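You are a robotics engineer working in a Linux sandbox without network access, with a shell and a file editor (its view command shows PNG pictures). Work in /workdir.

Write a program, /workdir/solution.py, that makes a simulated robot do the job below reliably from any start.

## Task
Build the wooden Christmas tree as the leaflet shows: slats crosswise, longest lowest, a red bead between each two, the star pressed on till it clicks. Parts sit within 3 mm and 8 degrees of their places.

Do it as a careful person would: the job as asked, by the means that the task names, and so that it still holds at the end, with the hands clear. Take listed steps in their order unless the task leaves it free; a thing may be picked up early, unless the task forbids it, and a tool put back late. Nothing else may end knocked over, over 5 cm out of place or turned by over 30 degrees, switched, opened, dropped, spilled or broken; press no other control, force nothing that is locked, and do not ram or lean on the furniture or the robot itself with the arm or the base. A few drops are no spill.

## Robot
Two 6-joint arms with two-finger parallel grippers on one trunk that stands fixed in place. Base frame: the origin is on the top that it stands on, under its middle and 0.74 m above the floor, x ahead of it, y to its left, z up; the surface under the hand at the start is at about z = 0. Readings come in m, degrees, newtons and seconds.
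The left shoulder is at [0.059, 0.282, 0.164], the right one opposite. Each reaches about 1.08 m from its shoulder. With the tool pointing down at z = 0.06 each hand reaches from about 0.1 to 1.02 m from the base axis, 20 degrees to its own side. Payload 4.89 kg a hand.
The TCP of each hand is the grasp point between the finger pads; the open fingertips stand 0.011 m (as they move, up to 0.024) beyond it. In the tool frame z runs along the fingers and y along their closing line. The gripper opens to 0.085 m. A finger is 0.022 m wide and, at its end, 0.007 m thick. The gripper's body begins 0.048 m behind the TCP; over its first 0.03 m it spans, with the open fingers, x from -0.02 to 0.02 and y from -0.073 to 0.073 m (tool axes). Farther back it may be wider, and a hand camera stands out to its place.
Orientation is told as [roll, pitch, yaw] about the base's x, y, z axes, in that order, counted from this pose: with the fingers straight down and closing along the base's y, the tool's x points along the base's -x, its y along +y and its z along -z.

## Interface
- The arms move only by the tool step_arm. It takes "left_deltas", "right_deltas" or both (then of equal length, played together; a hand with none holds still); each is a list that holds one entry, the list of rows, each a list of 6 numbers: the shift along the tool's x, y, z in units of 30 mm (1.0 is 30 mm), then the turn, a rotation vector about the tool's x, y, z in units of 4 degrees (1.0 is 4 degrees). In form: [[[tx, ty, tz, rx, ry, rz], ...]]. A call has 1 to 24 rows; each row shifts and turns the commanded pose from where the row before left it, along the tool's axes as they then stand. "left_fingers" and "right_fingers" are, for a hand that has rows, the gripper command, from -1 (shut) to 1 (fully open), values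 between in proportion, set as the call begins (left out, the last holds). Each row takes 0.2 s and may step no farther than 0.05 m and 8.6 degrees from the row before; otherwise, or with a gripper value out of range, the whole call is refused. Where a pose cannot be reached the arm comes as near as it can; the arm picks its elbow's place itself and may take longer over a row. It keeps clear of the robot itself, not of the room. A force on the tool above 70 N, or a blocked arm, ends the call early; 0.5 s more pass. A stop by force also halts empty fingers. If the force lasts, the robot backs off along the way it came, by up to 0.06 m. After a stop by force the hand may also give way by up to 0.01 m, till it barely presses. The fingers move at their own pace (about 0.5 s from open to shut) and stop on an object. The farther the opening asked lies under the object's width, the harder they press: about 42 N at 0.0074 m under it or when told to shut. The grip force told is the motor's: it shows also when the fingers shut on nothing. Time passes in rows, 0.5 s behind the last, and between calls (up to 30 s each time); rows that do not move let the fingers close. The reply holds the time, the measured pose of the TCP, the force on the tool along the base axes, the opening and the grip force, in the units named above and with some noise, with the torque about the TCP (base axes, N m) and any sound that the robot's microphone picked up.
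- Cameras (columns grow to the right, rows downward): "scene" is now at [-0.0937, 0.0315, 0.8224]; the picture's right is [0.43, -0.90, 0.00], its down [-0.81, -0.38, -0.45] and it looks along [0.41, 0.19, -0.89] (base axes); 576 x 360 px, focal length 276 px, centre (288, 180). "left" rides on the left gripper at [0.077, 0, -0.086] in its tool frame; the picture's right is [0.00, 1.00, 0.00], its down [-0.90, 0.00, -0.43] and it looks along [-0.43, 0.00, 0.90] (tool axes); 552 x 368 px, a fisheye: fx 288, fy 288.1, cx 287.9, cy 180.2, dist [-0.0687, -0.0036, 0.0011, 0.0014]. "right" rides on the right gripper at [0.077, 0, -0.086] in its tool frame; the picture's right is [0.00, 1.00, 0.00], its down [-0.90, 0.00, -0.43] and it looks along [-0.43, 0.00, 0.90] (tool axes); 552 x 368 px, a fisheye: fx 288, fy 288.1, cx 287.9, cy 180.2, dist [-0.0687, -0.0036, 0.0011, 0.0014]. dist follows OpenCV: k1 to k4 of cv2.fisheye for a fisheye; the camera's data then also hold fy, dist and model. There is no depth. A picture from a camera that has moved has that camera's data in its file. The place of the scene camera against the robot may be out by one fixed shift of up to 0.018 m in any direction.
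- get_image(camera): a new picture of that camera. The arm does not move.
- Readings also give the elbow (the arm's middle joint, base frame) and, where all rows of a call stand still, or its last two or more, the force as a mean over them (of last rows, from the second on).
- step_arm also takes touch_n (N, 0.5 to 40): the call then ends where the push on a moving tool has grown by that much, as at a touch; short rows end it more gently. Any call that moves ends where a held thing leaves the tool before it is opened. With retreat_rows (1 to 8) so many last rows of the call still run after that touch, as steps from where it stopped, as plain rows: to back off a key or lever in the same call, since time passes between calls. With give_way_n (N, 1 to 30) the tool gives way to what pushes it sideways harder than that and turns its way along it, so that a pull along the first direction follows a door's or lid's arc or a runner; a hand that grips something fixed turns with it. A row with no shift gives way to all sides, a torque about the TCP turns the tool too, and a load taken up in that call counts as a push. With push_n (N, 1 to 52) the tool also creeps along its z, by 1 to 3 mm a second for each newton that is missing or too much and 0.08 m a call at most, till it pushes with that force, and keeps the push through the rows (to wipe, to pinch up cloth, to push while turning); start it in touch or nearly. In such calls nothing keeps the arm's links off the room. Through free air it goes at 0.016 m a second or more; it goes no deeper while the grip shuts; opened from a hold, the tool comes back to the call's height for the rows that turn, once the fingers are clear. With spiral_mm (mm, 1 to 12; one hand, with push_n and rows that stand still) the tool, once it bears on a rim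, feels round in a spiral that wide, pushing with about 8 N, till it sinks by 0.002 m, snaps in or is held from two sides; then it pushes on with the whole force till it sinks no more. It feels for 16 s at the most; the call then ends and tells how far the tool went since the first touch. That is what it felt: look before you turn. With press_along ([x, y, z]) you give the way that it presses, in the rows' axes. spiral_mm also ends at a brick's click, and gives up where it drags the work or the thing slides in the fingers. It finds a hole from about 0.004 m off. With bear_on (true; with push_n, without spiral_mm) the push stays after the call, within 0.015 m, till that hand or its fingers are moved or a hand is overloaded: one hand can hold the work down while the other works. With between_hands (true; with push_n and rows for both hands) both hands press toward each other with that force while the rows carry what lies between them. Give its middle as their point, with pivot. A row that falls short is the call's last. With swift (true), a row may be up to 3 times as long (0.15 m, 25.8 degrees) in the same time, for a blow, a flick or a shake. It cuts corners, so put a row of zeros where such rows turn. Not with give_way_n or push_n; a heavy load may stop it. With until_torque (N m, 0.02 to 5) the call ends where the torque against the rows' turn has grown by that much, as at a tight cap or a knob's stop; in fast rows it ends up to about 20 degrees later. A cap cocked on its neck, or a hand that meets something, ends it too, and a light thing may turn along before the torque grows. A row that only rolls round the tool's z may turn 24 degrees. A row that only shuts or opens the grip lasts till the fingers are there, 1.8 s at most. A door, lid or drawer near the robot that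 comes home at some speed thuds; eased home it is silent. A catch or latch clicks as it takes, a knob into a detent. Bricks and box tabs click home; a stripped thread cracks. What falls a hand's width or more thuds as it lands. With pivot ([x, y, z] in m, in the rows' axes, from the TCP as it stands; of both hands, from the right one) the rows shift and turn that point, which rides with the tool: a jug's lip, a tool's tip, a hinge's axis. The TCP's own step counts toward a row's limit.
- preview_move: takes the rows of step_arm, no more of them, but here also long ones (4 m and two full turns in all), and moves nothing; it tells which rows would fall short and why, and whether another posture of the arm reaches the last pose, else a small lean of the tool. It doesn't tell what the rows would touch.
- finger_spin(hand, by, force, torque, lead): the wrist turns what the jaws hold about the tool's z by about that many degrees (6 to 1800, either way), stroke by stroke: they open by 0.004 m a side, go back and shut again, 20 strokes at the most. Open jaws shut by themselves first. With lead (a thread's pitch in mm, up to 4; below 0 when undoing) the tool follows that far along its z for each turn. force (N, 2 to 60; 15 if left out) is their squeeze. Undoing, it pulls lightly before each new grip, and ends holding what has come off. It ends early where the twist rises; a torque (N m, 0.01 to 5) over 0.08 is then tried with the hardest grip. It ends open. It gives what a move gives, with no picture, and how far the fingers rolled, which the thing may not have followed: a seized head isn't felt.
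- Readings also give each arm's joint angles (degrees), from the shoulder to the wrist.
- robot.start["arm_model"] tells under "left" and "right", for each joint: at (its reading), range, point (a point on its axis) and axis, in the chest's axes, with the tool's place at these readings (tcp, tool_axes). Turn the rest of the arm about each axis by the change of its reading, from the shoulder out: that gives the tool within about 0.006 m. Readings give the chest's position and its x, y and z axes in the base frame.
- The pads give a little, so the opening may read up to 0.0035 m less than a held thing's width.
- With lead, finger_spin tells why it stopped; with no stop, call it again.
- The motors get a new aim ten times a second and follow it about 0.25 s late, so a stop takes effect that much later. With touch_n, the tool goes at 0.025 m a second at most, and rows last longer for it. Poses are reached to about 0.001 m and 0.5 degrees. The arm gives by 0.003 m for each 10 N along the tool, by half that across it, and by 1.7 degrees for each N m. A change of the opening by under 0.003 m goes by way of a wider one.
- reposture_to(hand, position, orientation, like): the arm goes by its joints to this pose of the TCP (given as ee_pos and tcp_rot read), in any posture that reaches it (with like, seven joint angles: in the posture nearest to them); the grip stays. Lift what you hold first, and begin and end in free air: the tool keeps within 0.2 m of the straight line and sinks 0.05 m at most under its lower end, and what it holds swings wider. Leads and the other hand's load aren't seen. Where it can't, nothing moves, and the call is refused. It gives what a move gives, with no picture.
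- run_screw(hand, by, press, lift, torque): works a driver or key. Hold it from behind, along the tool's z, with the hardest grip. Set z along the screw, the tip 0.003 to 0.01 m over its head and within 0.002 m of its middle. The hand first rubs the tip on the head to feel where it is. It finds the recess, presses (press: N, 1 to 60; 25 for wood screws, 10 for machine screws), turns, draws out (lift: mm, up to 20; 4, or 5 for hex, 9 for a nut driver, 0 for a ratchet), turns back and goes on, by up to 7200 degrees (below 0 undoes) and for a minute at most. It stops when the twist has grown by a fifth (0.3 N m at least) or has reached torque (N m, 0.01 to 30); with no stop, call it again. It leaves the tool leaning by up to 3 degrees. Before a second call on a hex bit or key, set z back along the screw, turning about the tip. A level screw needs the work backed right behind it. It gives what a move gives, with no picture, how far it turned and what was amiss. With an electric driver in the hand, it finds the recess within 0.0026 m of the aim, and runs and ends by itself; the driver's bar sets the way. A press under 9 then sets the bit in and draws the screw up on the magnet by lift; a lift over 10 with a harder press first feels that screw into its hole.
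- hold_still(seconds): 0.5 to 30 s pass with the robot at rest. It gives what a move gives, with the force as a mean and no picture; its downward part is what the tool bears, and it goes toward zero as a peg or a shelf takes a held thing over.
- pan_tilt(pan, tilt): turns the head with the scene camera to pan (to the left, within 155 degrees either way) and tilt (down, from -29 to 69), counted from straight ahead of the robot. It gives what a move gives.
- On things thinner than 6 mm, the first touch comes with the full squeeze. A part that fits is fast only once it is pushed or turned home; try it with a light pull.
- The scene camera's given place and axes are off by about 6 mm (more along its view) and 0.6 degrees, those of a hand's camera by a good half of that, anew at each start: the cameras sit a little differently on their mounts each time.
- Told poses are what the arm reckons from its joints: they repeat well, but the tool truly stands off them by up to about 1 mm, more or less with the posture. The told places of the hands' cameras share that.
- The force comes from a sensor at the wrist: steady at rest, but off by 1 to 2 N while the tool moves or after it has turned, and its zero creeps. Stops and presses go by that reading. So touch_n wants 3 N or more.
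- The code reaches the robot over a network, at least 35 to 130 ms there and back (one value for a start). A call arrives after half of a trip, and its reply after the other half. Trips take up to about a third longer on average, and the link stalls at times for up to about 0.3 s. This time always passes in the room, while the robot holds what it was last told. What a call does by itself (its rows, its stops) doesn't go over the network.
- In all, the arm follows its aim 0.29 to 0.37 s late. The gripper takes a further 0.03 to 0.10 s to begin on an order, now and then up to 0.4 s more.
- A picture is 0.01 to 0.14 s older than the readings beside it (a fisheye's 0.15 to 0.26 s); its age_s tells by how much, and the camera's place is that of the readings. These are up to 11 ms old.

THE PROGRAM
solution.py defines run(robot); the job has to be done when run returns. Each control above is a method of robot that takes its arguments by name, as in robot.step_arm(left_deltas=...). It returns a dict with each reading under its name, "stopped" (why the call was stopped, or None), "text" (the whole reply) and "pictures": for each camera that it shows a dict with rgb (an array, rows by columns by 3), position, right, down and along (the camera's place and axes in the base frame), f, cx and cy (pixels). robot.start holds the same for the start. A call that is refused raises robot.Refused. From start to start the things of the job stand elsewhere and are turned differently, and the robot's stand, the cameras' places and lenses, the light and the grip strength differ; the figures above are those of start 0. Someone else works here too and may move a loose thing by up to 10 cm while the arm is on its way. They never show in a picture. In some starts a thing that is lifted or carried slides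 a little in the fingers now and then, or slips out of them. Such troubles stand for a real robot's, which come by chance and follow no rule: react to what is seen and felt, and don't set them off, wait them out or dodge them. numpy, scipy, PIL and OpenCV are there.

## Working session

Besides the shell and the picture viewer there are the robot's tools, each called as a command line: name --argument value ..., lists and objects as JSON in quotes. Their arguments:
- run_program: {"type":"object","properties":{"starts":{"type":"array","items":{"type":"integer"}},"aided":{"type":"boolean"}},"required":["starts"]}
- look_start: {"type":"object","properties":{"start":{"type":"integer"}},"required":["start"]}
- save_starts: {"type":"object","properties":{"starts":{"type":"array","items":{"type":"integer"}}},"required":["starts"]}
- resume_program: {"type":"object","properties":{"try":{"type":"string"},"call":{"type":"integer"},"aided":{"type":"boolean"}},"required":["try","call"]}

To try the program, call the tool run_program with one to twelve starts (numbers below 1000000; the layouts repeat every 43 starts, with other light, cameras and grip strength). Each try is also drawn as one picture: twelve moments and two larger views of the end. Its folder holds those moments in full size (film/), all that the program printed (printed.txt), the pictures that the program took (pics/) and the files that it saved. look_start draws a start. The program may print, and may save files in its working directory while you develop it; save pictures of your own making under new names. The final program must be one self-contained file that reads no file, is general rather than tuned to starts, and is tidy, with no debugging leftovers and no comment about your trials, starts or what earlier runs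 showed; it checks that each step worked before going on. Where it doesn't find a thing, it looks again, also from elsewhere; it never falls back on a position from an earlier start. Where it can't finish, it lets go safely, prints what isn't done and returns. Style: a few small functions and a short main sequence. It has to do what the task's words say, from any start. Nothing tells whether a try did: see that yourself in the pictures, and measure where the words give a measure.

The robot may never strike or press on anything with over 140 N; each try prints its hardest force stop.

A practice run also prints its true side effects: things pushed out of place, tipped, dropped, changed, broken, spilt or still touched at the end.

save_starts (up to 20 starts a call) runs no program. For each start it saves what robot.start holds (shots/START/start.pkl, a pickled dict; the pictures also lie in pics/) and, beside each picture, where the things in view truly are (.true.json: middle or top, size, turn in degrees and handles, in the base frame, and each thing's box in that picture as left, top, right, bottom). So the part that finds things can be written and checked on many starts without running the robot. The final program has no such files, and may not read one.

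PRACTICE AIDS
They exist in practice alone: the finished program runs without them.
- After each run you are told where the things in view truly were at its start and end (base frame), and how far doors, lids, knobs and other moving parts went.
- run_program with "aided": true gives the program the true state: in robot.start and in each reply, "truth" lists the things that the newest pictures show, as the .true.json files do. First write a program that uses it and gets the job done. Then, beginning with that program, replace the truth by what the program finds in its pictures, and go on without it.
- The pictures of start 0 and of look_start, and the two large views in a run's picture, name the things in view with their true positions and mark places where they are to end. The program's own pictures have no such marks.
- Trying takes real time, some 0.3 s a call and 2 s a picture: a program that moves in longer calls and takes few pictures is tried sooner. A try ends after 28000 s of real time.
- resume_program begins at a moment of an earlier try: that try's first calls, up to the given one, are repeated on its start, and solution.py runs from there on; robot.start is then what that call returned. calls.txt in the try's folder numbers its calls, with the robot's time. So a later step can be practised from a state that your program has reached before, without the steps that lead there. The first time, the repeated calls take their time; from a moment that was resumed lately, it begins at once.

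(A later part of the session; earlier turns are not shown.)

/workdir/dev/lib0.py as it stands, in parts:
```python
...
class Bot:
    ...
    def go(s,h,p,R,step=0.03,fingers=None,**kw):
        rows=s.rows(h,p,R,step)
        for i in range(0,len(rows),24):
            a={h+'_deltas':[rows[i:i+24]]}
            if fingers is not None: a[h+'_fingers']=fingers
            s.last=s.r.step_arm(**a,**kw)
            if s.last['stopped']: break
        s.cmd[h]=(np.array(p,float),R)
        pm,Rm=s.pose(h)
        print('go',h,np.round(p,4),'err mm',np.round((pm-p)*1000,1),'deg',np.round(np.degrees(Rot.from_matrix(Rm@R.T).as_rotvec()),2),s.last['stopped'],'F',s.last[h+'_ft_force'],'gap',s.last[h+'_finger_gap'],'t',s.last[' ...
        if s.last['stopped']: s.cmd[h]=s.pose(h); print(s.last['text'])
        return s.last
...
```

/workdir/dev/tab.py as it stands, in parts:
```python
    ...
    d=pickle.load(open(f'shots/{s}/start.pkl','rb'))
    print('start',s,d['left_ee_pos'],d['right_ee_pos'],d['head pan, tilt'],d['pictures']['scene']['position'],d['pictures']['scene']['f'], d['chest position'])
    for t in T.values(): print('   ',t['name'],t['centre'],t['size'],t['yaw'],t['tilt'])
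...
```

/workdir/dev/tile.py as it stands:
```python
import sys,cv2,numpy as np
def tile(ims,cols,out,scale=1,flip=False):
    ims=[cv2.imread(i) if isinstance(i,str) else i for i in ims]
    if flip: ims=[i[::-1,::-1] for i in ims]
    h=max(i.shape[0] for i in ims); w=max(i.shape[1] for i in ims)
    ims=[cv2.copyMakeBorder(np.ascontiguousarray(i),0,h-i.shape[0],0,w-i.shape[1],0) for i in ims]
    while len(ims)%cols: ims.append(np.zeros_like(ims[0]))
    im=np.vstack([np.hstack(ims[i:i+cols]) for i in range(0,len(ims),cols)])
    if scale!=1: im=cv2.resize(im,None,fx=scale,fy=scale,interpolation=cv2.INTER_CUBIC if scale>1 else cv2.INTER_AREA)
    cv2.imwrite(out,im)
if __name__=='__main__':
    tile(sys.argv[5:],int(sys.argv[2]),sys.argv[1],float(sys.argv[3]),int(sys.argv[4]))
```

run_program --starts '[1]' --aided true

```text
start 1: the program ran to its end; ended at 99 s after 81 calls; force stops 0; side effects: none; picture: runs/004_start1/film.png
truly, at the start (base frame, m): log tree stand middle [0.342, 0.15, 0.114], turned 67.0 degrees; longest green slat middle [0.424, 0.402, 0.007], turned -91.0 degrees; red spacer bead middle [0.225, -0.002, 0.011], turned -154.0 degrees; long green slat middle [0.288, 0.421, 0.007], turned -90.0 degrees; red spacer bead middle [0.247, -0.084, 0.011], turned 177.0 degrees; middle green slat middle [0.357, 0.379, 0.007], turned -92.0 degrees; red spacer bead middle [0.49, 0.033, 0.011], turned -102.0 degrees; short green slat middle [0.482, -0.091, 0.007], turned 33.0 degrees; red spacer bead middle [0.322, -0.077, 0.011], turned -62.0 degrees; shortest green slat middle [0.457, -0.243, 0.007], turned -106.0 degrees; gold star middle [0.367, -0.219, 0.04], turned -70.0 degrees; slat tree leaflet middle [0.598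, 0.479, 0.133], turned -85.0 degrees
truly, at the end (base frame, m): log tree stand middle [0.342, 0.15, 0.114], turned 67.0 degrees; longest green slat middle [0.424, 0.402, 0.007], turned -91.0 degrees; red spacer bead middle [0.225, -0.002, 0.011], turned -154.0 degrees; long green slat middle [0.288, 0.421, 0.007], turned -90.0 degrees; red spacer bead middle [0.247, -0.084, 0.011], turned 177.0 degrees; middle green slat middle [0.357, 0.379, 0.007], turned -92.0 degrees; red spacer bead middle [0.49, 0.033, 0.011], turned -102.0 degrees; short green slat middle [0.482, -0.091, 0.007], turned 33.0 degrees; red spacer bead middle [0.322, -0.077, 0.011], turned -62.0 degrees; shortest green slat middle [0.457, -0.243, 0.007], turned -106.0 degrees; gold star middle [0.367, -0.219, 0.04], turned -70.0 degrees
 [ 0.08  0.03 -0.04] None F [-1.3, -1.2, -0.6] gap 0.0851 t 61.9 []
go right [0.342 0.15  0.3  ] err mm [ 0.1 -0.6  0.8] deg [ 0.15 -0.37 -0.  ] None F [-0.4, 0.2, -0.4] gap 0.0851 t 63.6 []
go right [0.4134 0.1788 0.2   ] err mm [ 0.5 -0.3  0.1] deg [-0.19 -0.07  0.  ] None F [-0.7, 0.1, 0.2] gap 0.0851 t 65.2 []
go right [0.4134 0.1788 0.3   ] err mm [-0.3  0.1  0.5] deg [-0.06 -0.13 -0.  ] None F [-0.5, 0.3, -0.2] gap 0.0851 t 66.7 []
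go right [0.342 0.15  0.3  ] err mm [ 0.  -0.3  0.4] deg [-0.12 -0.28 -0.2 ] None F [0.4, 0.7, -0.2] gap 0.0851 t 68.6 []
go right [0.3696 0.1383 0.21  ] err mm [-0.2 -0.4  0.9] deg [-0.08  0.03 -0.06] None F [-0.1, -0.6, -0.9] gap 0.0851 t 70.3 []
go right [0.342 0.15  0.3  ] err mm [ 0.  -0.3  0.2] deg [-0.25 -0.33  0.3 ] None F [0.4, 0.4, -0.3] gap 0.0851 t 72.0 []
go right [0.4129 0.1199 0.2   ] err mm [ 0.7 -0.1  0.4] deg [-0.26 -0.11  0.3 ] None F [0.2, 0.3, 0.1] gap 0.0851 t 73.6 []
go right [0.4129 0.1199 0.3   ] err mm [ 0.  -0.3  1.2] deg [-0.21 -0.24  0.3 ] None F [-0.1, 0.5, 0.3] gap 0.0851 t 75.2 []
go right [ 0.42 -0.1   0.4 ] err mm [ 0.8 -0.2  0.8] deg [-0.   0.1  0.1] None F [-0.1, 0.4, 0.0] gap 0.0851 t 77.7 []
go left [0.4  0.13 0.42] err mm [-0.1  0.1  0.9] deg [ 0.2  -0.05 -0.21] None F [0.7, 0.0, 0.5] gap 0.0851 t 81.1 []
go right [ 0.42 -0.1   0.4 ] err mm [0.7 0.2 0.5] deg [-0.1 -0.2  0. ] None F [0.9, 1.3, 0.0] gap 0.0851 t 84.3 []
go right [ 0.42 -0.1   0.4 ] err mm [0.6 0.4 0.5] deg [ 0.1 -0.1  0. ] None F [0.1, 0.3, -0.1] gap 0.0851 t 87.4 []
go right [ 0.42 -0.1   0.4 ] err mm [0.5 0.5 0.8] deg [ 0.2 -0.1  0.1] None F [-1.1, -0.5, -0.3] gap 0.0344 t 90.5 []
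go right [ 0.42 -0.1   0.4 ] err mm [0.7 0.4 0.9] deg [-0.4 -0.   0.2] None F [0.0, 0.2, -0.3] gap 0.0344 t 93.6 []
go right [ 0.4205 -0.1     0.4   ] err mm [0.2 0.4 0.9] deg [-0.3 -0.   0.3] None F [-0.1, 0.1, -0.3] gap 0.0344 t 94.5 []
go right [ 0.421 -0.1    0.4  ] err mm [0.4 0.6 0.6] deg [-0.3 -0.   0.1] None F [-0.3, 0.3, -0.2] gap 0.0344 t 95.3 []
go right [ 0.4215 -0.1     0.4   ] err mm [-0.1  0.6  0.6] deg [-0.3 -0.  -0.1] None F [-0.1, 0.2, -0.2] gap 0.0344 t 96.2 []
go right [ 0.422 -0.1    0.4  ] err mm [ 0.7 -0.3  0.8] deg [-0.3 -0.   0.3] None F [-0.2, 0.4, -0.1] gap 0.0344 t 97.0 []
go right [ 0.4225 -0.1     0.4   ] err mm [ 0.2 -0.2  0.8] deg [-0.3 -0.   0. ] None F [0.1, 0.4, -0.1] gap 0.0344 t 97.9 []
go right [ 0.423 -0.1    0.4  ] err mm [0.8 0.1 0.8] deg [-0.3 -0.  -0.2] None F [-0.2, 0.3, -0.2] gap 0.0344 t 98.7 []
```

```bash
cd /workdir; R=$(ls -d runs/* | tail -1); cut -c1-220 $R/printed.txt; python3 dev/tile.py dev/a.png 3 1.1 1 $R/{side0,side1,side2,top0,top1,top2,star0,star1,hi0}.png;  python3 dev/tile.py dev/b.png 2 1.5 1 $R/hand{0,1,2,3}.png
```

```text
go left [0.35 0.45 0.4 ] err mm [ 0.4  0.2 -0.6] deg [-0.2 -0.2 -0. ] None F [-0.1, -0.5, -0.6] gap 0.0851 t 2.9 []
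go right [ 0.367 -0.219  0.25 ] err mm [-0.6 -0.4 -0.2] deg [ 0.  -0.1  0. ] None F [0.3, -0.1, 0.0] gap 0.0851 t 4.7 []
go right [ 0.367 -0.219  0.11 ] err mm [-0.4 -0.8 -0.3] deg [0.09 0.03 0.1 ] None F [0.1, 0.2, 0.1] gap 0.0851 t 6.3 []
go right [ 0.327 -0.234  0.09 ] err mm [3.1 0.8 2.2] deg [-0.82  1.72  0.12] None F [-0.4, -0.5, -0.3] gap 0.0851 t 7.8 []
   EXTRA [('right hand out of reach, approached as far as the arm can', "row 4 (row 4: the arm would meet the robot's body; short by 0.004 m and 2.0 degrees)")]
   after hold [0.3302, -0.2331, 0.092] [-0.2, -23.0, 20.2] before [0.3301, -0.2332, 0.0922] [-0.2, -23.1, 20.2]
go right [ 0.327 -0.234  0.09 ] err mm [2.5 1.  2. ] deg [-0.86  1.82  0.12] None F [-0.4, -1.0, -0.2] gap 0.0851 t 9.7 []
go right [ 0.367 -0.219  0.06 ] err mm [-37.4 -14.   32.1] deg [-4.29 11.21  0.1 ] None F [-0.6, -0.9, 0.1] gap 0.0851 t 10.5 []
   EXTRA [('right hand out of reach, approached as far as the arm can', "row 1 (row 1: the arm would meet the robot's body; short by 0.026 m and 5.0 degrees)")]
   after hold [0.3296, -0.233, 0.0921] [-0.2, -23.0, 20.2] before [0.3296, -0.233, 0.0921] [-0.2, -23.0, 20.2]
go right [ 0.367 -0.219  0.06 ] err mm [-37.4 -14.   32.1] deg [-4.29 11.21  0.1 ] None F [-0.7, -0.8, 0.0] gap 0.0851 t 12.4 []
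go right [ 0.367 -0.219  0.12 ] err mm [-25.9 -10.   30.3] deg [-4.29 11.21  0.1 ] None F [-0.5, -0.7, 0.0] gap 0.0851 t 13.5 []
   after hold [0.3411, -0.229, 0.1503] [-0.2, -23.0, 20.2] before [0.3411, -0.229, 0.1503] [-0.2, -23.0, 20.2]
go right [ 0.367 -0.219  0.12 ] err mm [-2.8 -1.   4.2] deg [-0.64  1.26  0.09] None F [-0.6, -0.7, -0.5] gap 0.0851 t 15.6 []
go right [ 0.367 -0.219  0.12 ] err mm [-3.  -1.3  3.9] deg [ -1.12   1.01 -88.31] None F [-1.4, -0.6, -0.2] gap 0.0851 t 16.4 []
   EXTRA [('right hand out of reach, approached as far as the arm can', "row 1 (row 1: the arm would meet the robot's body; short by 0.0 m and 6.0 degrees)")]
   after hold [0.3641, -0.2203, 0.1239] [0.4, -33.7, 21.4] before [0.364, -0.2203, 0.1239] [0.5, -33.7, 21.4]
go right [ 0.367 -0.219  0.12 ] err mm [-2.9 -1.3  3.9] deg [ -1.16   0.92 -88.37] None F [-1.4, -0.8, -0.2] gap 0.0851 t 18.3 []
go right [ 0.367 -0.219  0.1  ] err mm [-2.9 -1.3 23.9] deg [ -1.16   0.92 -88.37] None F [-1.2, -0.9, 0.0] gap 0.0851 t 19.2 []
   EXTRA [('right hand out of reach, approached as far as the arm can', "row 1 (row 1: the arm would meet the robot's body; short by 0.02 m and 0.0 degrees)")]
   after hold [0.3641, -0.2203, 0.1239] [0.4, -33.7, 21.4] before [0.3641, -0.2203, 0.1239] [0.4, -33.7, 21.4]
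go right [ 0.367 -0.219  0.1  ] err mm [-2.9 -1.3 23.9] deg [ -1.16   0.92 -88.37] None F [-1.3, -0.9, -0.2] gap 0.0851 t 21.1 []
go right [ 0.367 -0.219  0.3  ] err mm [ 0.5 -0.5 24.1] deg [ -1.19   0.82 -88.39] None F [0.1, 0.4, 0.0] gap 0.0851 t 23.2 []
   after hold [0.3683, -0.2192, 0.3238] [-0.7, 1.1, -21.3] before [0.3675, -0.2195, 0.3241] [-0.7, 1.1, -21.4]
go right [ 0.367 -0.219  0.3  ] err mm [-0.1  0.1  0.1] deg [ 0.09 -0.04  0.1 ] None F [-0.4, -0.5, 0.3] gap 0.0851 t 27.3 []
go right [0.342 0.15  0.3  ] err mm [-1.5  1.  -0.5] deg [-0.13 -0.05  0.  ] None F [-0.6, -0.2, -0.7] gap 0.0851 t 30.5 []
   after hold [0.3407, 0.1505, 0.2995] [0.0, -0.1, 67.0] before [0.3405, 0.151, 0.2995] [-0.1, 0.1, 67.0]
go right [0.342 0.15  0.3  ] err mm [ 0.1 -0.1  0.6] deg [ 0.09 -0.04  0.  ] None F [-0.3, -0.7, -0.5] gap 0.0851 t 32.4 []
go right [0.3537 0.1776 0.21  ] err mm [ 0.1 -0.2  0.3] deg [-0.25 -0.07 -0.11] None F [-2.0, -0.7, 1.3] gap 0.0851 t 34.2 []
go right [0.342 0.15  0.3  ] err mm [-0.1 -0.6  0.5] deg [-0.08 -0.18 -0.  ] None F [-0.9, -0.5, -0.3] gap 0.0851 t 35.9 []
go right [0.3721 0.2209 0.2   ] err mm [-0.5 -0.1  0. ] deg [-0.35 -0.07 -0.1 ] None F [-0.6, -0.6, 0.1] gap 0.0851 t 37.6 []
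go right [0.3721 0.2209 0.3   ] err mm [-0.1 -0.2  0.7] deg [-0.17 -0.14 -0.1 ] None F [-0.1, -0.7, -0.4] gap 0.0851 t 39.1 []
go right [0.342 0.15  0.3  ] err mm [0.4 0.2 0.2] deg [-0.11 -0.26  0.  ] None F [-0.8, -0.8, -0.4] gap 0.0851 t 41.0 []
go right [0.3308 0.1778 0.21  ] err mm [0.  0.1 0.5] deg [-0.31 -0.04  0.16] None F [-2.5, -0.8, 1.4] gap 0.0851 t 42.7 []
go right [0.342 0.15  0.3  ] err mm [0.  0.2 0.2] deg [0.06 0.13 0.1 ] None F [-1.1, -0.7, -0.2] gap 0.0851 t 44.5 []
go right [0.3132 0.2214 0.2   ] err mm [ 0.2 -0.4  0.1] deg [-0.13  0.06  0.1 ] None F [-1.0, -0.6, -0.5] gap 0.0851 t 46.2 []
go right [0.3132 0.2214 0.3   ] err mm [ 0.  -0.6  0.1] deg [0.09 0.04 0.1 ] None F [-0.9, -1.2, -0.3] gap 0.0851 t 47.7 []
go right [0.342 0.15  0.3  ] err mm [0.  0.2 0.1] deg [ 0.13  0.05 -0.  ] None F [-0.9, -0.9, -0.4] gap 0.0851 t 49.6 []
go right [0.3144 0.1617 0.21  ] err mm [0.3 0.4 0. ] deg [ 0.15 -0.06 -0.01] None F [-2.9, -0.1, 1.4] gap 0.0851 t 51.2 []
go right [0.342 0.15  0.3  ] err mm [ 0.7 -0.2  0.8] deg [-0.17 -0.14 -0.2 ] None F [-1.4, -0.5, -0.6] gap 0.0851 t 53.0 []
go right [0.2711 0.1801 0.2   ] err mm [-0.2  0.1  0.1] deg [-0.21 -0.24 -0.1 ] None F [-1.3, -0.6, 0.1] gap 0.0851 t 54.6 []
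go right [0.2711 0.1801 0.3   ] err mm [-0.2 -0.1  0. ] deg [-0.21 -0.24 -0.1 ] None F [-1.5, -1.1, -0.3] gap 0.0851 t 56.1 []
go right [0.342 0.15  0.3  ] err mm [ 0.2 -0.4  0. ] deg [-0.17  0.15 -0.1 ] None F [-0.2, 0.3, -0.2] gap 0.0851 t 60.2 []
go right [0.3698 0.1612 0.21  ] err mm [-0.1 -0.5  0.1] deg [ 0.08  0.03 -0.04] None F [-1.3, -1.2, -0.6] gap 0.0851 t 61.9 []
go right [0.342 0.15  0.3  ] err mm [ 0.1 -0.6  0.8] deg [ 0.15 -0.37 -0.  ] None F [-0.4, 0.2, -0.4] gap 0.0851 t 63.6 []
go right [0.4134 0.1788 0.2   ] err mm [ 0.5 -0.3  0.1] deg [-0.19 -0.07  0.  ] None F [-0.7, 0.1, 0.2] gap 0.0851 t 65.2 []
go right [0.4134 0.1788 0.3   ] err mm [-0.3  0.1  0.5] deg [-0.06 -0.13 -0.  ] None F [-0.5, 0.3, -0.2] gap 0.0851 t 66.7 []
go right [0.342 0.15  0.3  ] err mm [ 0.  -0.3  0.4] deg [-0.12 -0.28 -0.2 ] None F [0.4, 0.7, -0.2] gap 0.0851 t 68.6 []
go right [0.3696 0.1383 0.21  ] err mm [-0.2 -0.4  0.9] deg [-0.08  0.03 -0.06] None F [-0.1, -0.6, -0.9] gap 0.0851 t 70.3 []
go right [0.342 0.15  0.3  ] err mm [ 0.  -0.3  0.2] deg [-0.25 -0.33  0.3 ] None F [0.4, 0.4, -0.3] gap 0.0851 t 72.0 []
go right [0.4129 0.1199 0.2   ] err mm [ 0.7 -0.1  0.4] deg [-0.26 -0.11  0.3 ] None F [0.2, 0.3, 0.1] gap 0.0851 t 73.6 []
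go right [0.4129 0.1199 0.3   ] err mm [ 0.  -0.3  1.2] deg [-0.21 -0.24  0.3 ] None F [-0.1, 0.5, 0.3] gap 0.0851 t 75.2 []
go right [ 0.42 -0.1   0.4 ] err mm [ 0.8 -0.2  0.8] deg [-0.   0.1  0.1] None F [-0.1, 0.4, 0.0] gap 0.0851 t 77.7 []
go left [0.4  0.13 0.42] err mm [-0.1  0.1  0.9] deg [ 0.2  -0.05 -0.21] None F [0.7, 0.0, 0.5] gap 0.0851 t 81.1 []
go right [ 0.42 -0.1   0.4 ] err mm [0.7 0.2 0.5] deg [-0.1 -0.2  0. ] None F [0.9, 1.3, 0.0] gap 0.0851 t 84.3 []
go right [ 0.42 -0.1   0.4 ] err mm [0.6 0.4 0.5] deg [ 0.1 -0.1  0. ] None F [0.1, 0.3, -0.1] gap 0.0851 t 87.4 []
go right [ 0.42 -0.1   0.4 ] err mm [0.5 0.5 0.8] deg [ 0.2 -0.1  0.1] None F [-1.1, -0.5, -0.3] gap 0.0344 t 90.5 []
go right [ 0.42 -0.1   0.4 ] err mm [0.7 0.4 0.9] deg [-0.4 -0.   0.2] None F [0.0, 0.2, -0.3] gap 0.0344 t 93.6 []
go right [ 0.4205 -0.1     0.4   ] err mm [0.2 0.4 0.9] deg [-0.3 -0.   0.3] None F [-0.1, 0.1, -0.3] gap 0.0344 t 94.5 []
go right [ 0.421 -0.1    0.4  ] err mm [0.4 0.6 0.6] deg [-0.3 -0.   0.1] None F [-0.3, 0.3, -0.2] gap 0.0344 t 95.3 []
go right [ 0.4215 -0.1     0.4   ] err mm [-0.1  0.6  0.6] deg [-0.3 -0.  -0.1] None F [-0.1, 0.2, -0.2] gap 0.0344 t 96.2 []
go right [ 0.422 -0.1    0.4  ] err mm [ 0.7 -0.3  0.8] deg [-0.3 -0.   0.3] None F [-0.2, 0.4, -0.1] gap 0.0344 t 97.0 []
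go right [ 0.4225 -0.1     0.4   ] err mm [ 0.2 -0.2  0.8] deg [-0.3 -0.   0. ] None F [0.1, 0.4, -0.1] gap 0.0344 t 97.9 []
go right [ 0.423 -0.1    0.4  ] err mm [0.8 0.1 0.8] deg [-0.3 -0.  -0.2] None F [-0.2, 0.3, -0.2] gap 0.0344 t 98.7 []
```

View /workdir/dev/a.png

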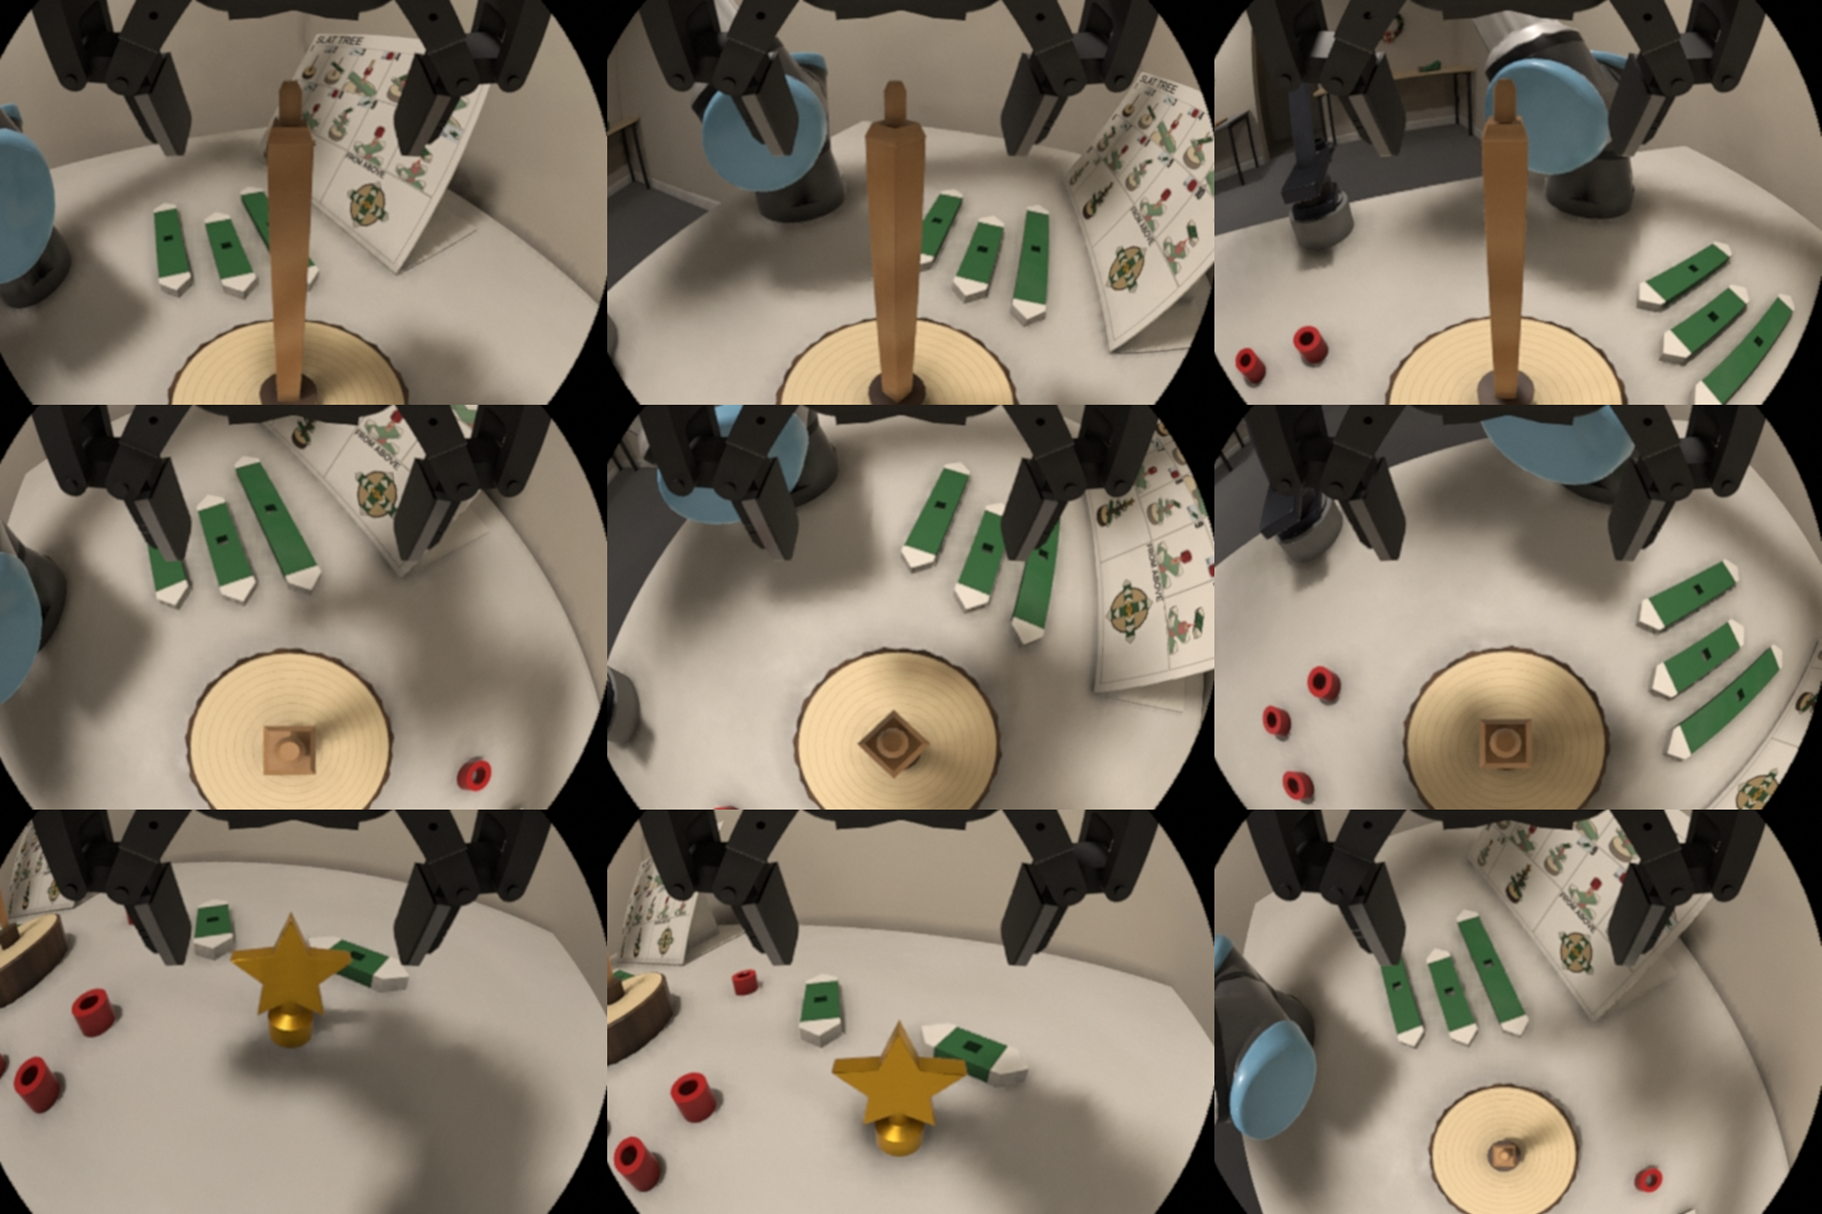

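View /workdir/dev/b.png

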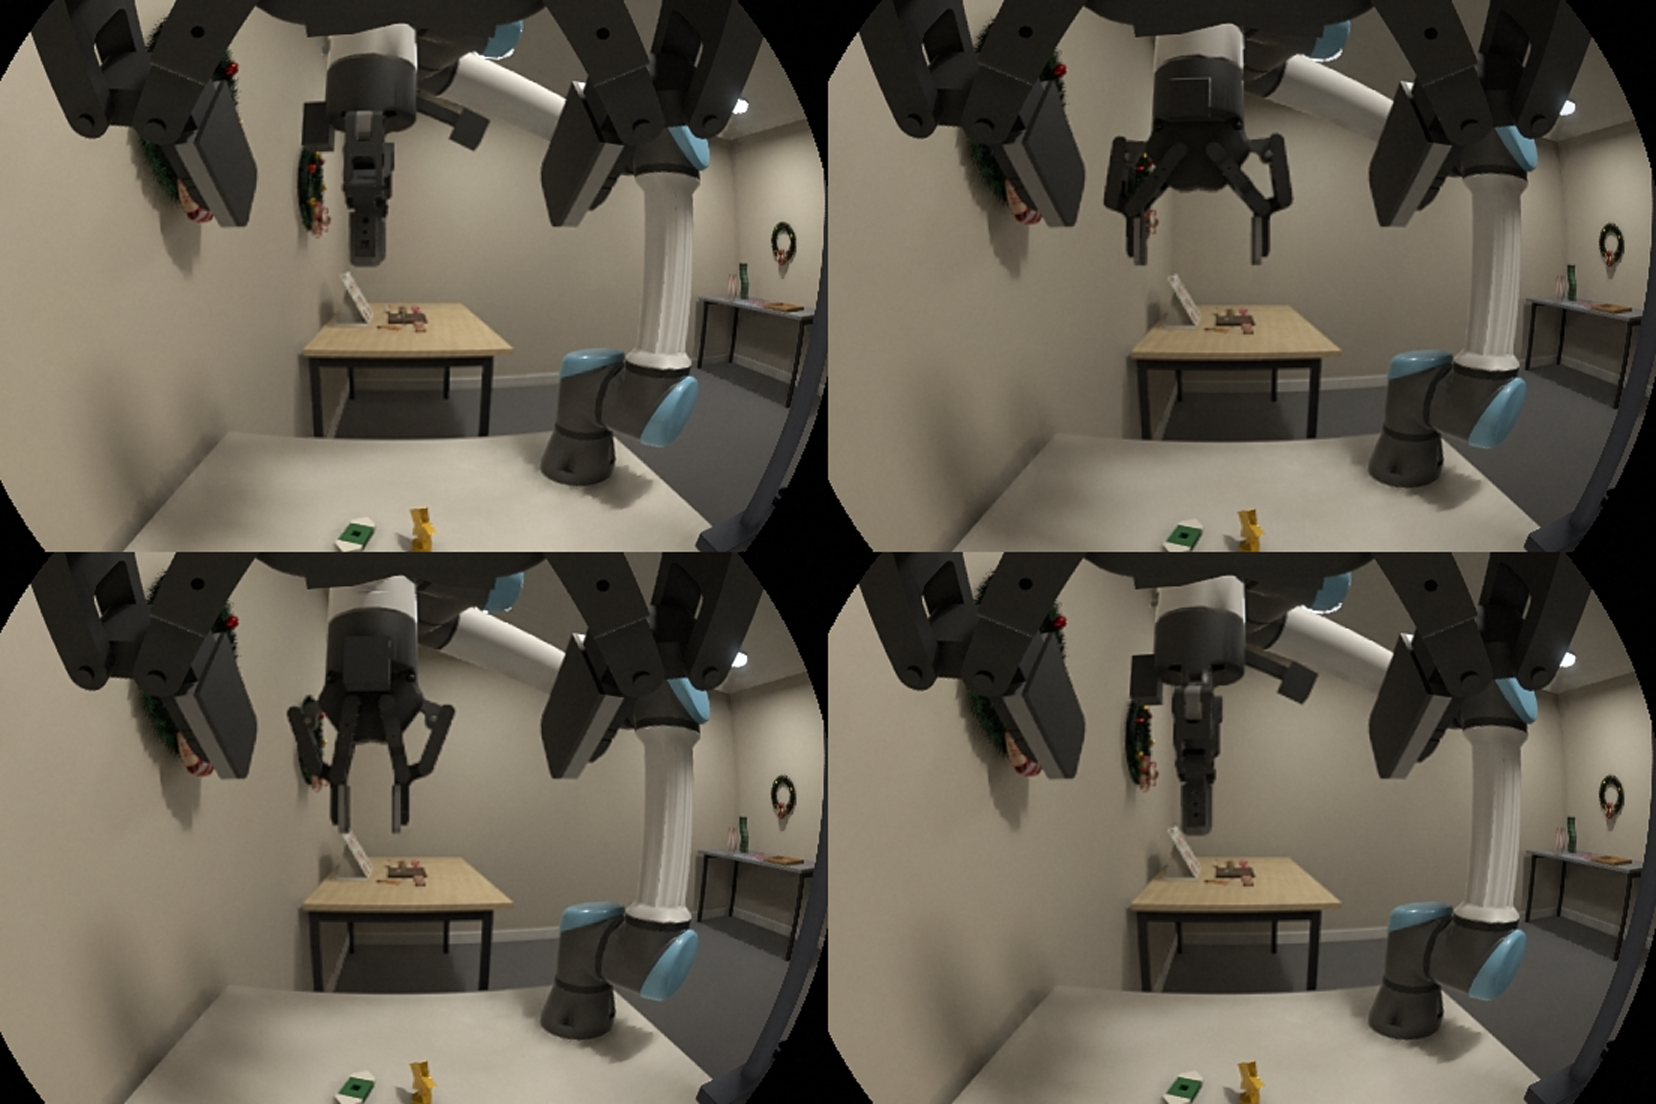

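```bash
cd /workdir; cat > dev/cam.py <<'E'
import numpy as np, cv2, pickle
from scipy.spatial.transform import Rotation as Rot
R0=np.diag([-1.,1,-1])
def rpy(r,p,y): return Rot.from_euler('xyz',[r,p,y],degrees=True).as_matrix()@R0
def project(pic,P):
    Rc=np.array([pic['right'],pic['down'],pic['along']],float)
    q=(np.asarray(P,float)-pic['position'])@Rc.T
    if 'dist' not in pic: return q[...,:2]/q[...,2:]*pic['f']+[pic['cx'],pic['cy']]
    r=np.hypot(q[...,0],q[...,1])+1e-12; t=np.arctan2(r,q[...,2]); k=pic['dist']; t2=t*t
    d=t*(1+t2*(k[0]+t2*(k[1]+t2*(k[2]+t2*k[3]))))/r
    return np.stack([pic['f']*d*q[...,0]+pic['cx'],pic['fy']*d*q[...,1]+pic['cy']],-1)
def ortho(pic,o,u,v,ur,vr,res):
    U,V=np.meshgrid(np.arange(ur[0],ur[1],res),np.arange(vr[0],vr[1],res))
    P=np.array(o)+U[...,None]*np.array(u)+V[...,None]*np.array(v)
    m=project(pic,P).astype(np.float32)
    return cv2.remap(np.ascontiguousarray(pic['rgb'][:,:,::-1]),m[...,0],m[...,1],cv2.INTER_CUBIC)
def grid(im,ur,vr,res,step,gain=1):
    im=np.clip(im.astype(float)*gain,0,255).astype(np.uint8)
    o=im.copy()
    for a in np.arange(np.ceil(ur[0]/step)*step,ur[1],step):
        x=int(round((a-ur[0])/res)); cv2.line(o,(x,0),(x,im.shape[0]),(255,255,0),1); cv2.putText(im,'%d'%round(a*1000),(x+1,10),0,0.35,(0,255,255),1);cv2.putText(o,'%d'%round(a*1000),(x+1,10),0,0.35,(0,255,255),1)
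    for a in np.arange(np.ceil(vr[0]/step)*step,vr[1],step):
        y=int(round((a-vr[0])/res)); cv2.line(o,(0,y),(im.shape[1],y),(255,255,0),1); cv2.putText(im,'%d'%round(a*1000),(0,y-1),0,0.35,(0,255,255),1);cv2.putText(o,'%d'%round(a*1000),(0,y-1),0,0.35,(0,255,255),1)
    return cv2.addWeighted(im,0.7,o,0.3,0)
def load(p):
    r=pickle.load(open(p,'rb')); return r,list(r['pictures'].values())[0]
E
cat > dev/m1.py <<'E'
import sys; sys.path.insert(0,'dev')
from cam import *; from tile import tile
R='runs/004_start1/'
ims=[]
for n,ax in [('hand0',0),('hand3',0),('hand1',1),('hand2',1)]:
    r,p=load(R+n+'.pkl'); o=np.array(r['right_ee_pos']); Rt=rpy(*r['right_tcp_rot'])
    print(p['position'],o)
    ur=(-0.1,0.11); vr=(-0.2,0.04)
    ims.append(grid(ortho(p,o,Rt[:,ax],Rt[:,2],ur,vr,0.0005),ur,vr,0.0005,0.02,2))
tile(ims,4,'dev/a.png')
ims=[]
for n,yaw in [('side0',67),('side2',157),('side1',112)]:
    r,p=load(R+n+'.pkl'); a=np.radians(yaw); d=np.array([np.cos(a),np.sin(a),0]); u=np.array([-d[1],d[0],0])
    ur=(-0.016,0.016); vr=(-0.235,-0.195)
    ims.append(grid(ortho(p,np.array([0.342,0.15,0])-d*0.003,u,[0,0,-1],ur,vr,0.00008),ur,vr,0.00008,0.004,1.5))
r,p=load(R+'top2.pkl');a=np.radians(157); d=np.array([np.cos(a),np.sin(a),0]); u=np.array([-d[1],d[0],0]); ur=(-0.016,0.016); vr=(-0.02,0.02)
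ims.append(grid(ortho(p,[0.342,0.15,0.213],u,d,ur,vr,0.00008),ur,vr,0.00008,0.004,1.3))
R='runs/003_start1/'
r,p=load(R+'slat0.pkl');a=np.radians(33); d=np.array([np.cos(a),np.sin(a),0]); u=np.array([-d[1],d[0],0]); ur=(-0.03,0.03); vr=(-0.07,0.02)
ims.append(grid(ortho(p,[0.482,-0.091,0.013],u,d,ur,vr,0.00018),ur,vr,0.00018,0.005,1.3))
r,p=load(R+'bead0.pkl'); ur=(-0.02,0.02); vr=(-0.025,0.025)
ims.append(grid(ortho(p,[0.247,-0.084,0.021],[1,0,0],[0,1,0],ur,vr,0.0001),ur,vr,0.0001,0.005,1.))
r,p=load('runs/004_start1/star0.pkl');a=np.radians(20); d=np.array([np.cos(a),np.sin(a),0]); u=np.array([-d[1],d[0],0]); ur=(-0.04,0.04); vr=(-0.09,0.01)
ims.append(grid(ortho(p,np.array([0.367,-0.219,0])-0.006*d,u,[0,0,-1],ur,vr,0.0002),ur,vr,0.0002,0.01,1.3))
r,p=load(R+'post4.pkl'); ur=(-0.1,0.1); vr=(-0.22,0.03)
ims.append(grid(ortho(p,[0.342,0.15,0],[1,0,0],[0,0,-1],ur,vr,0.0005),ur,vr,0.0005,0.02,1.3))
tile(ims,4,'dev/b.png')
E
python3 dev/m1.py
```

```text
Traceback (most recent call last):
  File "/workdir/dev/m1.py", line 6, in <module>
    r,p=load(R+n+'.pkl'); o=np.array(r['right_ee_pos']); Rt=rpy(*r['right_tcp_rot'])
                                     ~^^^^^^^^^^^^^^^^
KeyError: 'right_ee_pos'
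```

View /workdir/dev/a.png

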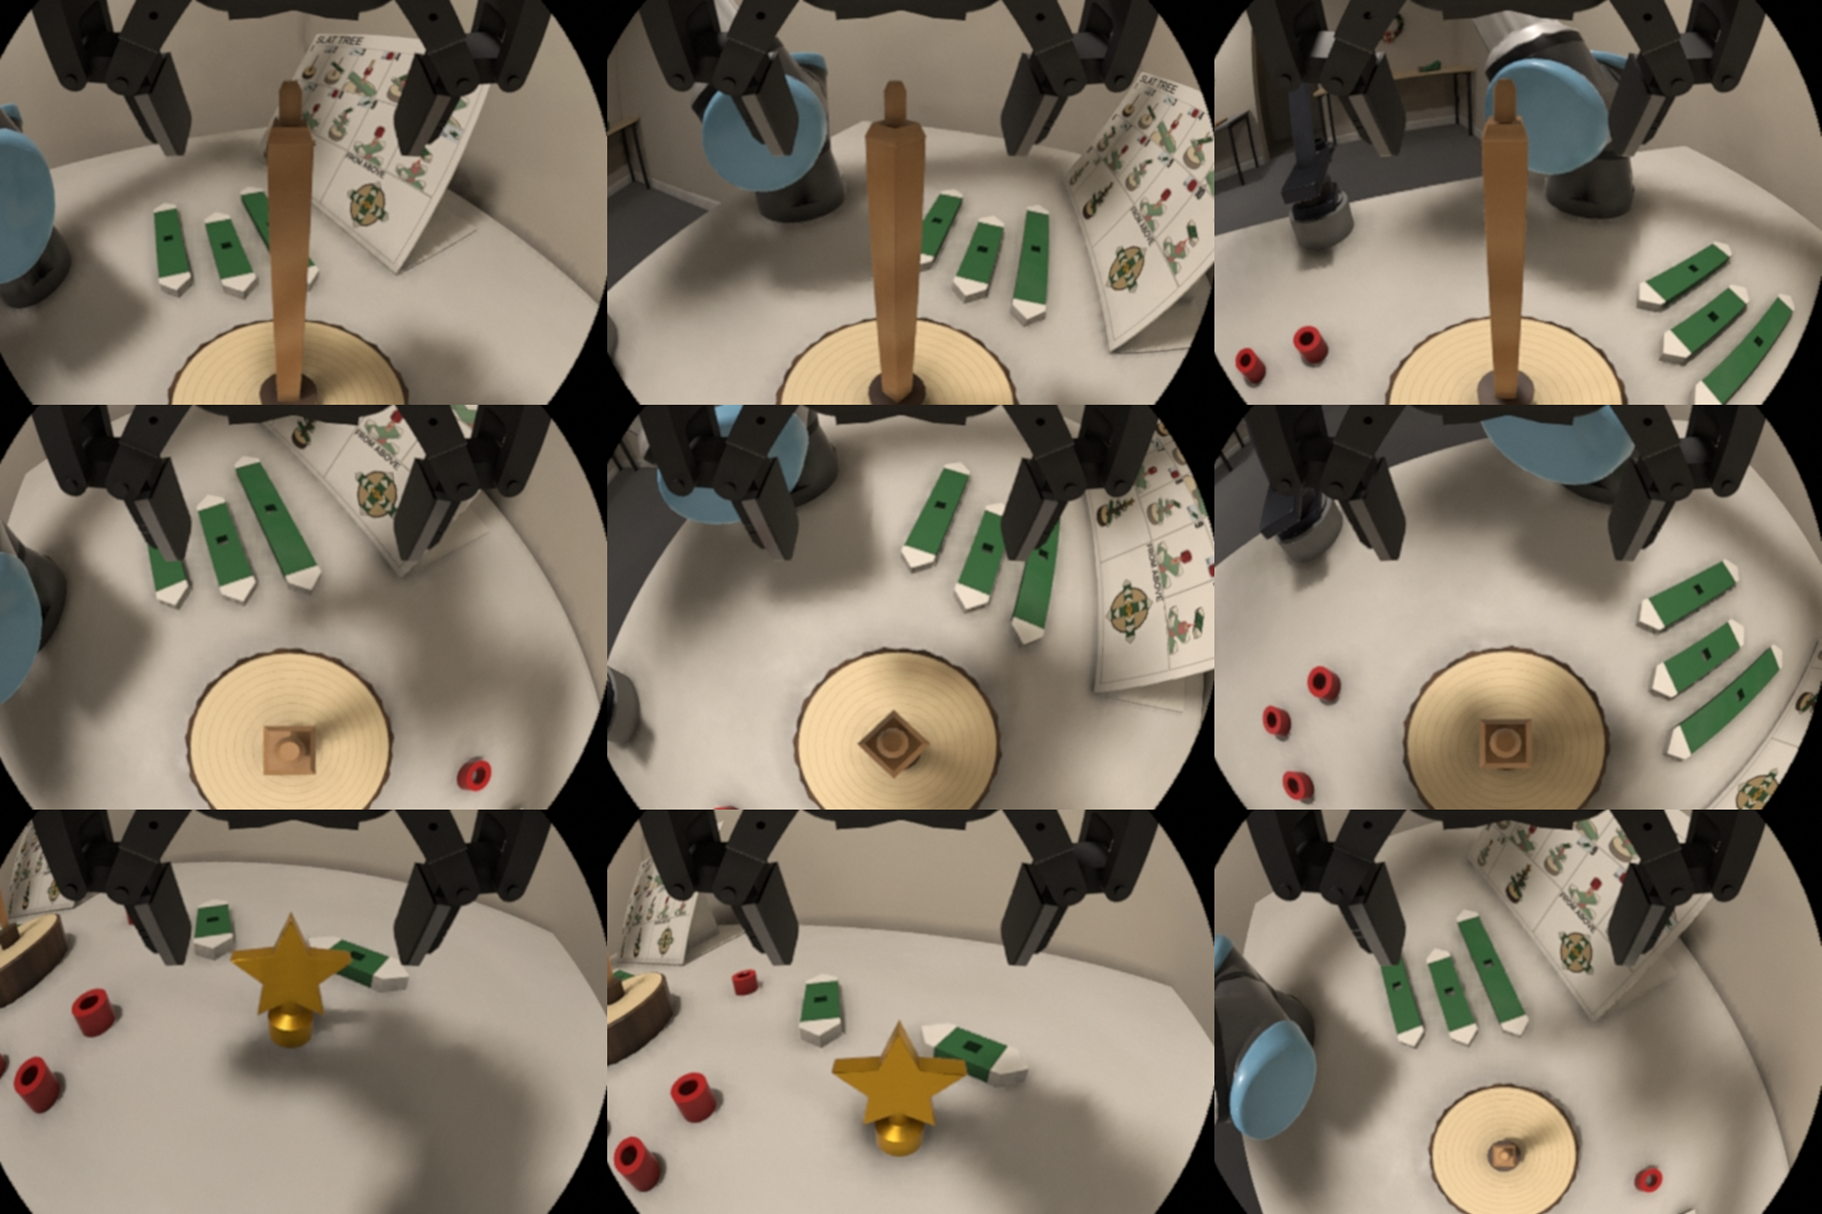

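View /workdir/dev/b.png

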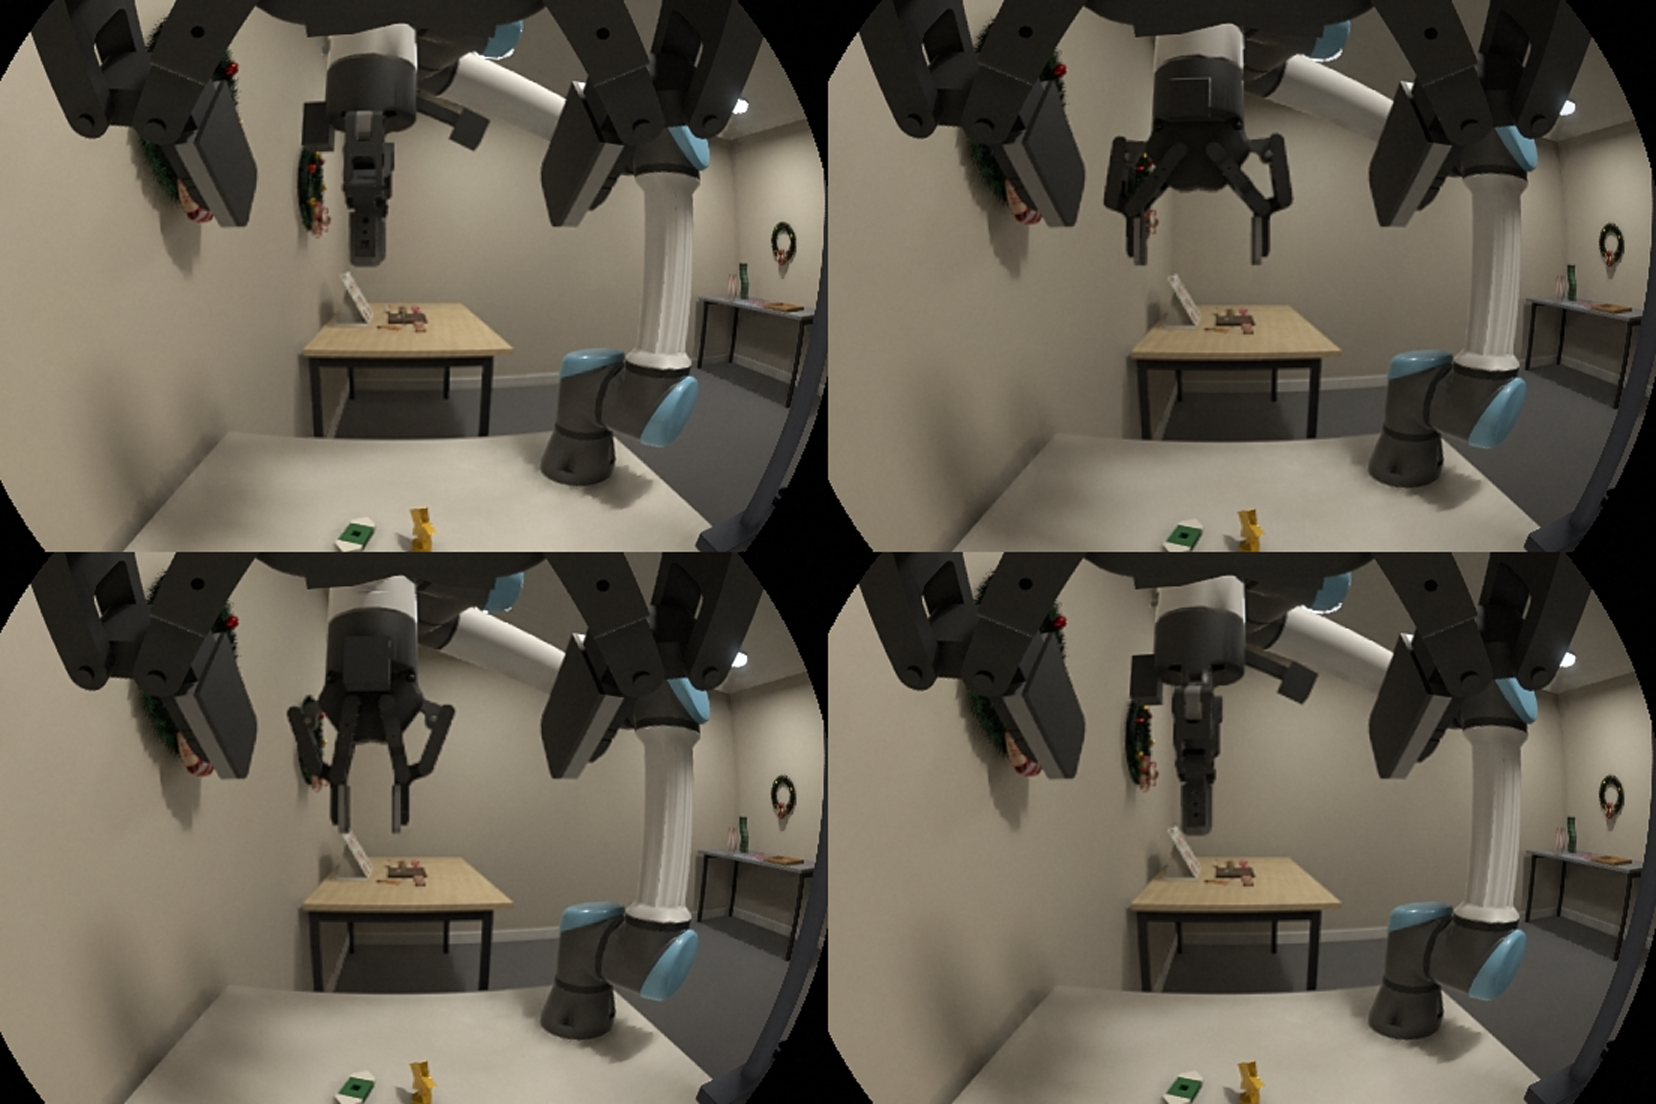

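```bash
cd /workdir; sed -i "s/for n,ax in \[('hand0',0),('hand3',0),('hand1',1),('hand2',1)\]:/for n,ax,yw in [('hand0',0,0),('hand3',0,0),('hand1',1,-90),('hand2',1,90)]:/; s/o=np.array(r\['right_ee_pos'\]); Rt=rpy(\*r\['right_tcp_rot'\])/o=np.array([0.4205,-0.1,0.4007]); Rt=rpy(0,0,yw)/" dev/m1.py; python3 dev/m1.py; python3 -c "
import pickle; r=pickle.load(open('runs/004_start1/hand0.pkl','rb')); print(r.keys(), r['text'])"
```

```text
[0.4006 0.2432 0.3982] [ 0.4205 -0.1     0.4007]
[0.4006 0.2431 0.3979] [ 0.4205 -0.1     0.4007]
[0.4006 0.2432 0.3979] [ 0.4205 -0.1     0.4007]
[0.4006 0.2431 0.3979] [ 0.4205 -0.1     0.4007]
dict_keys(['stopped', 'text', 'taken', 'truth', 'pictures']) taken
```

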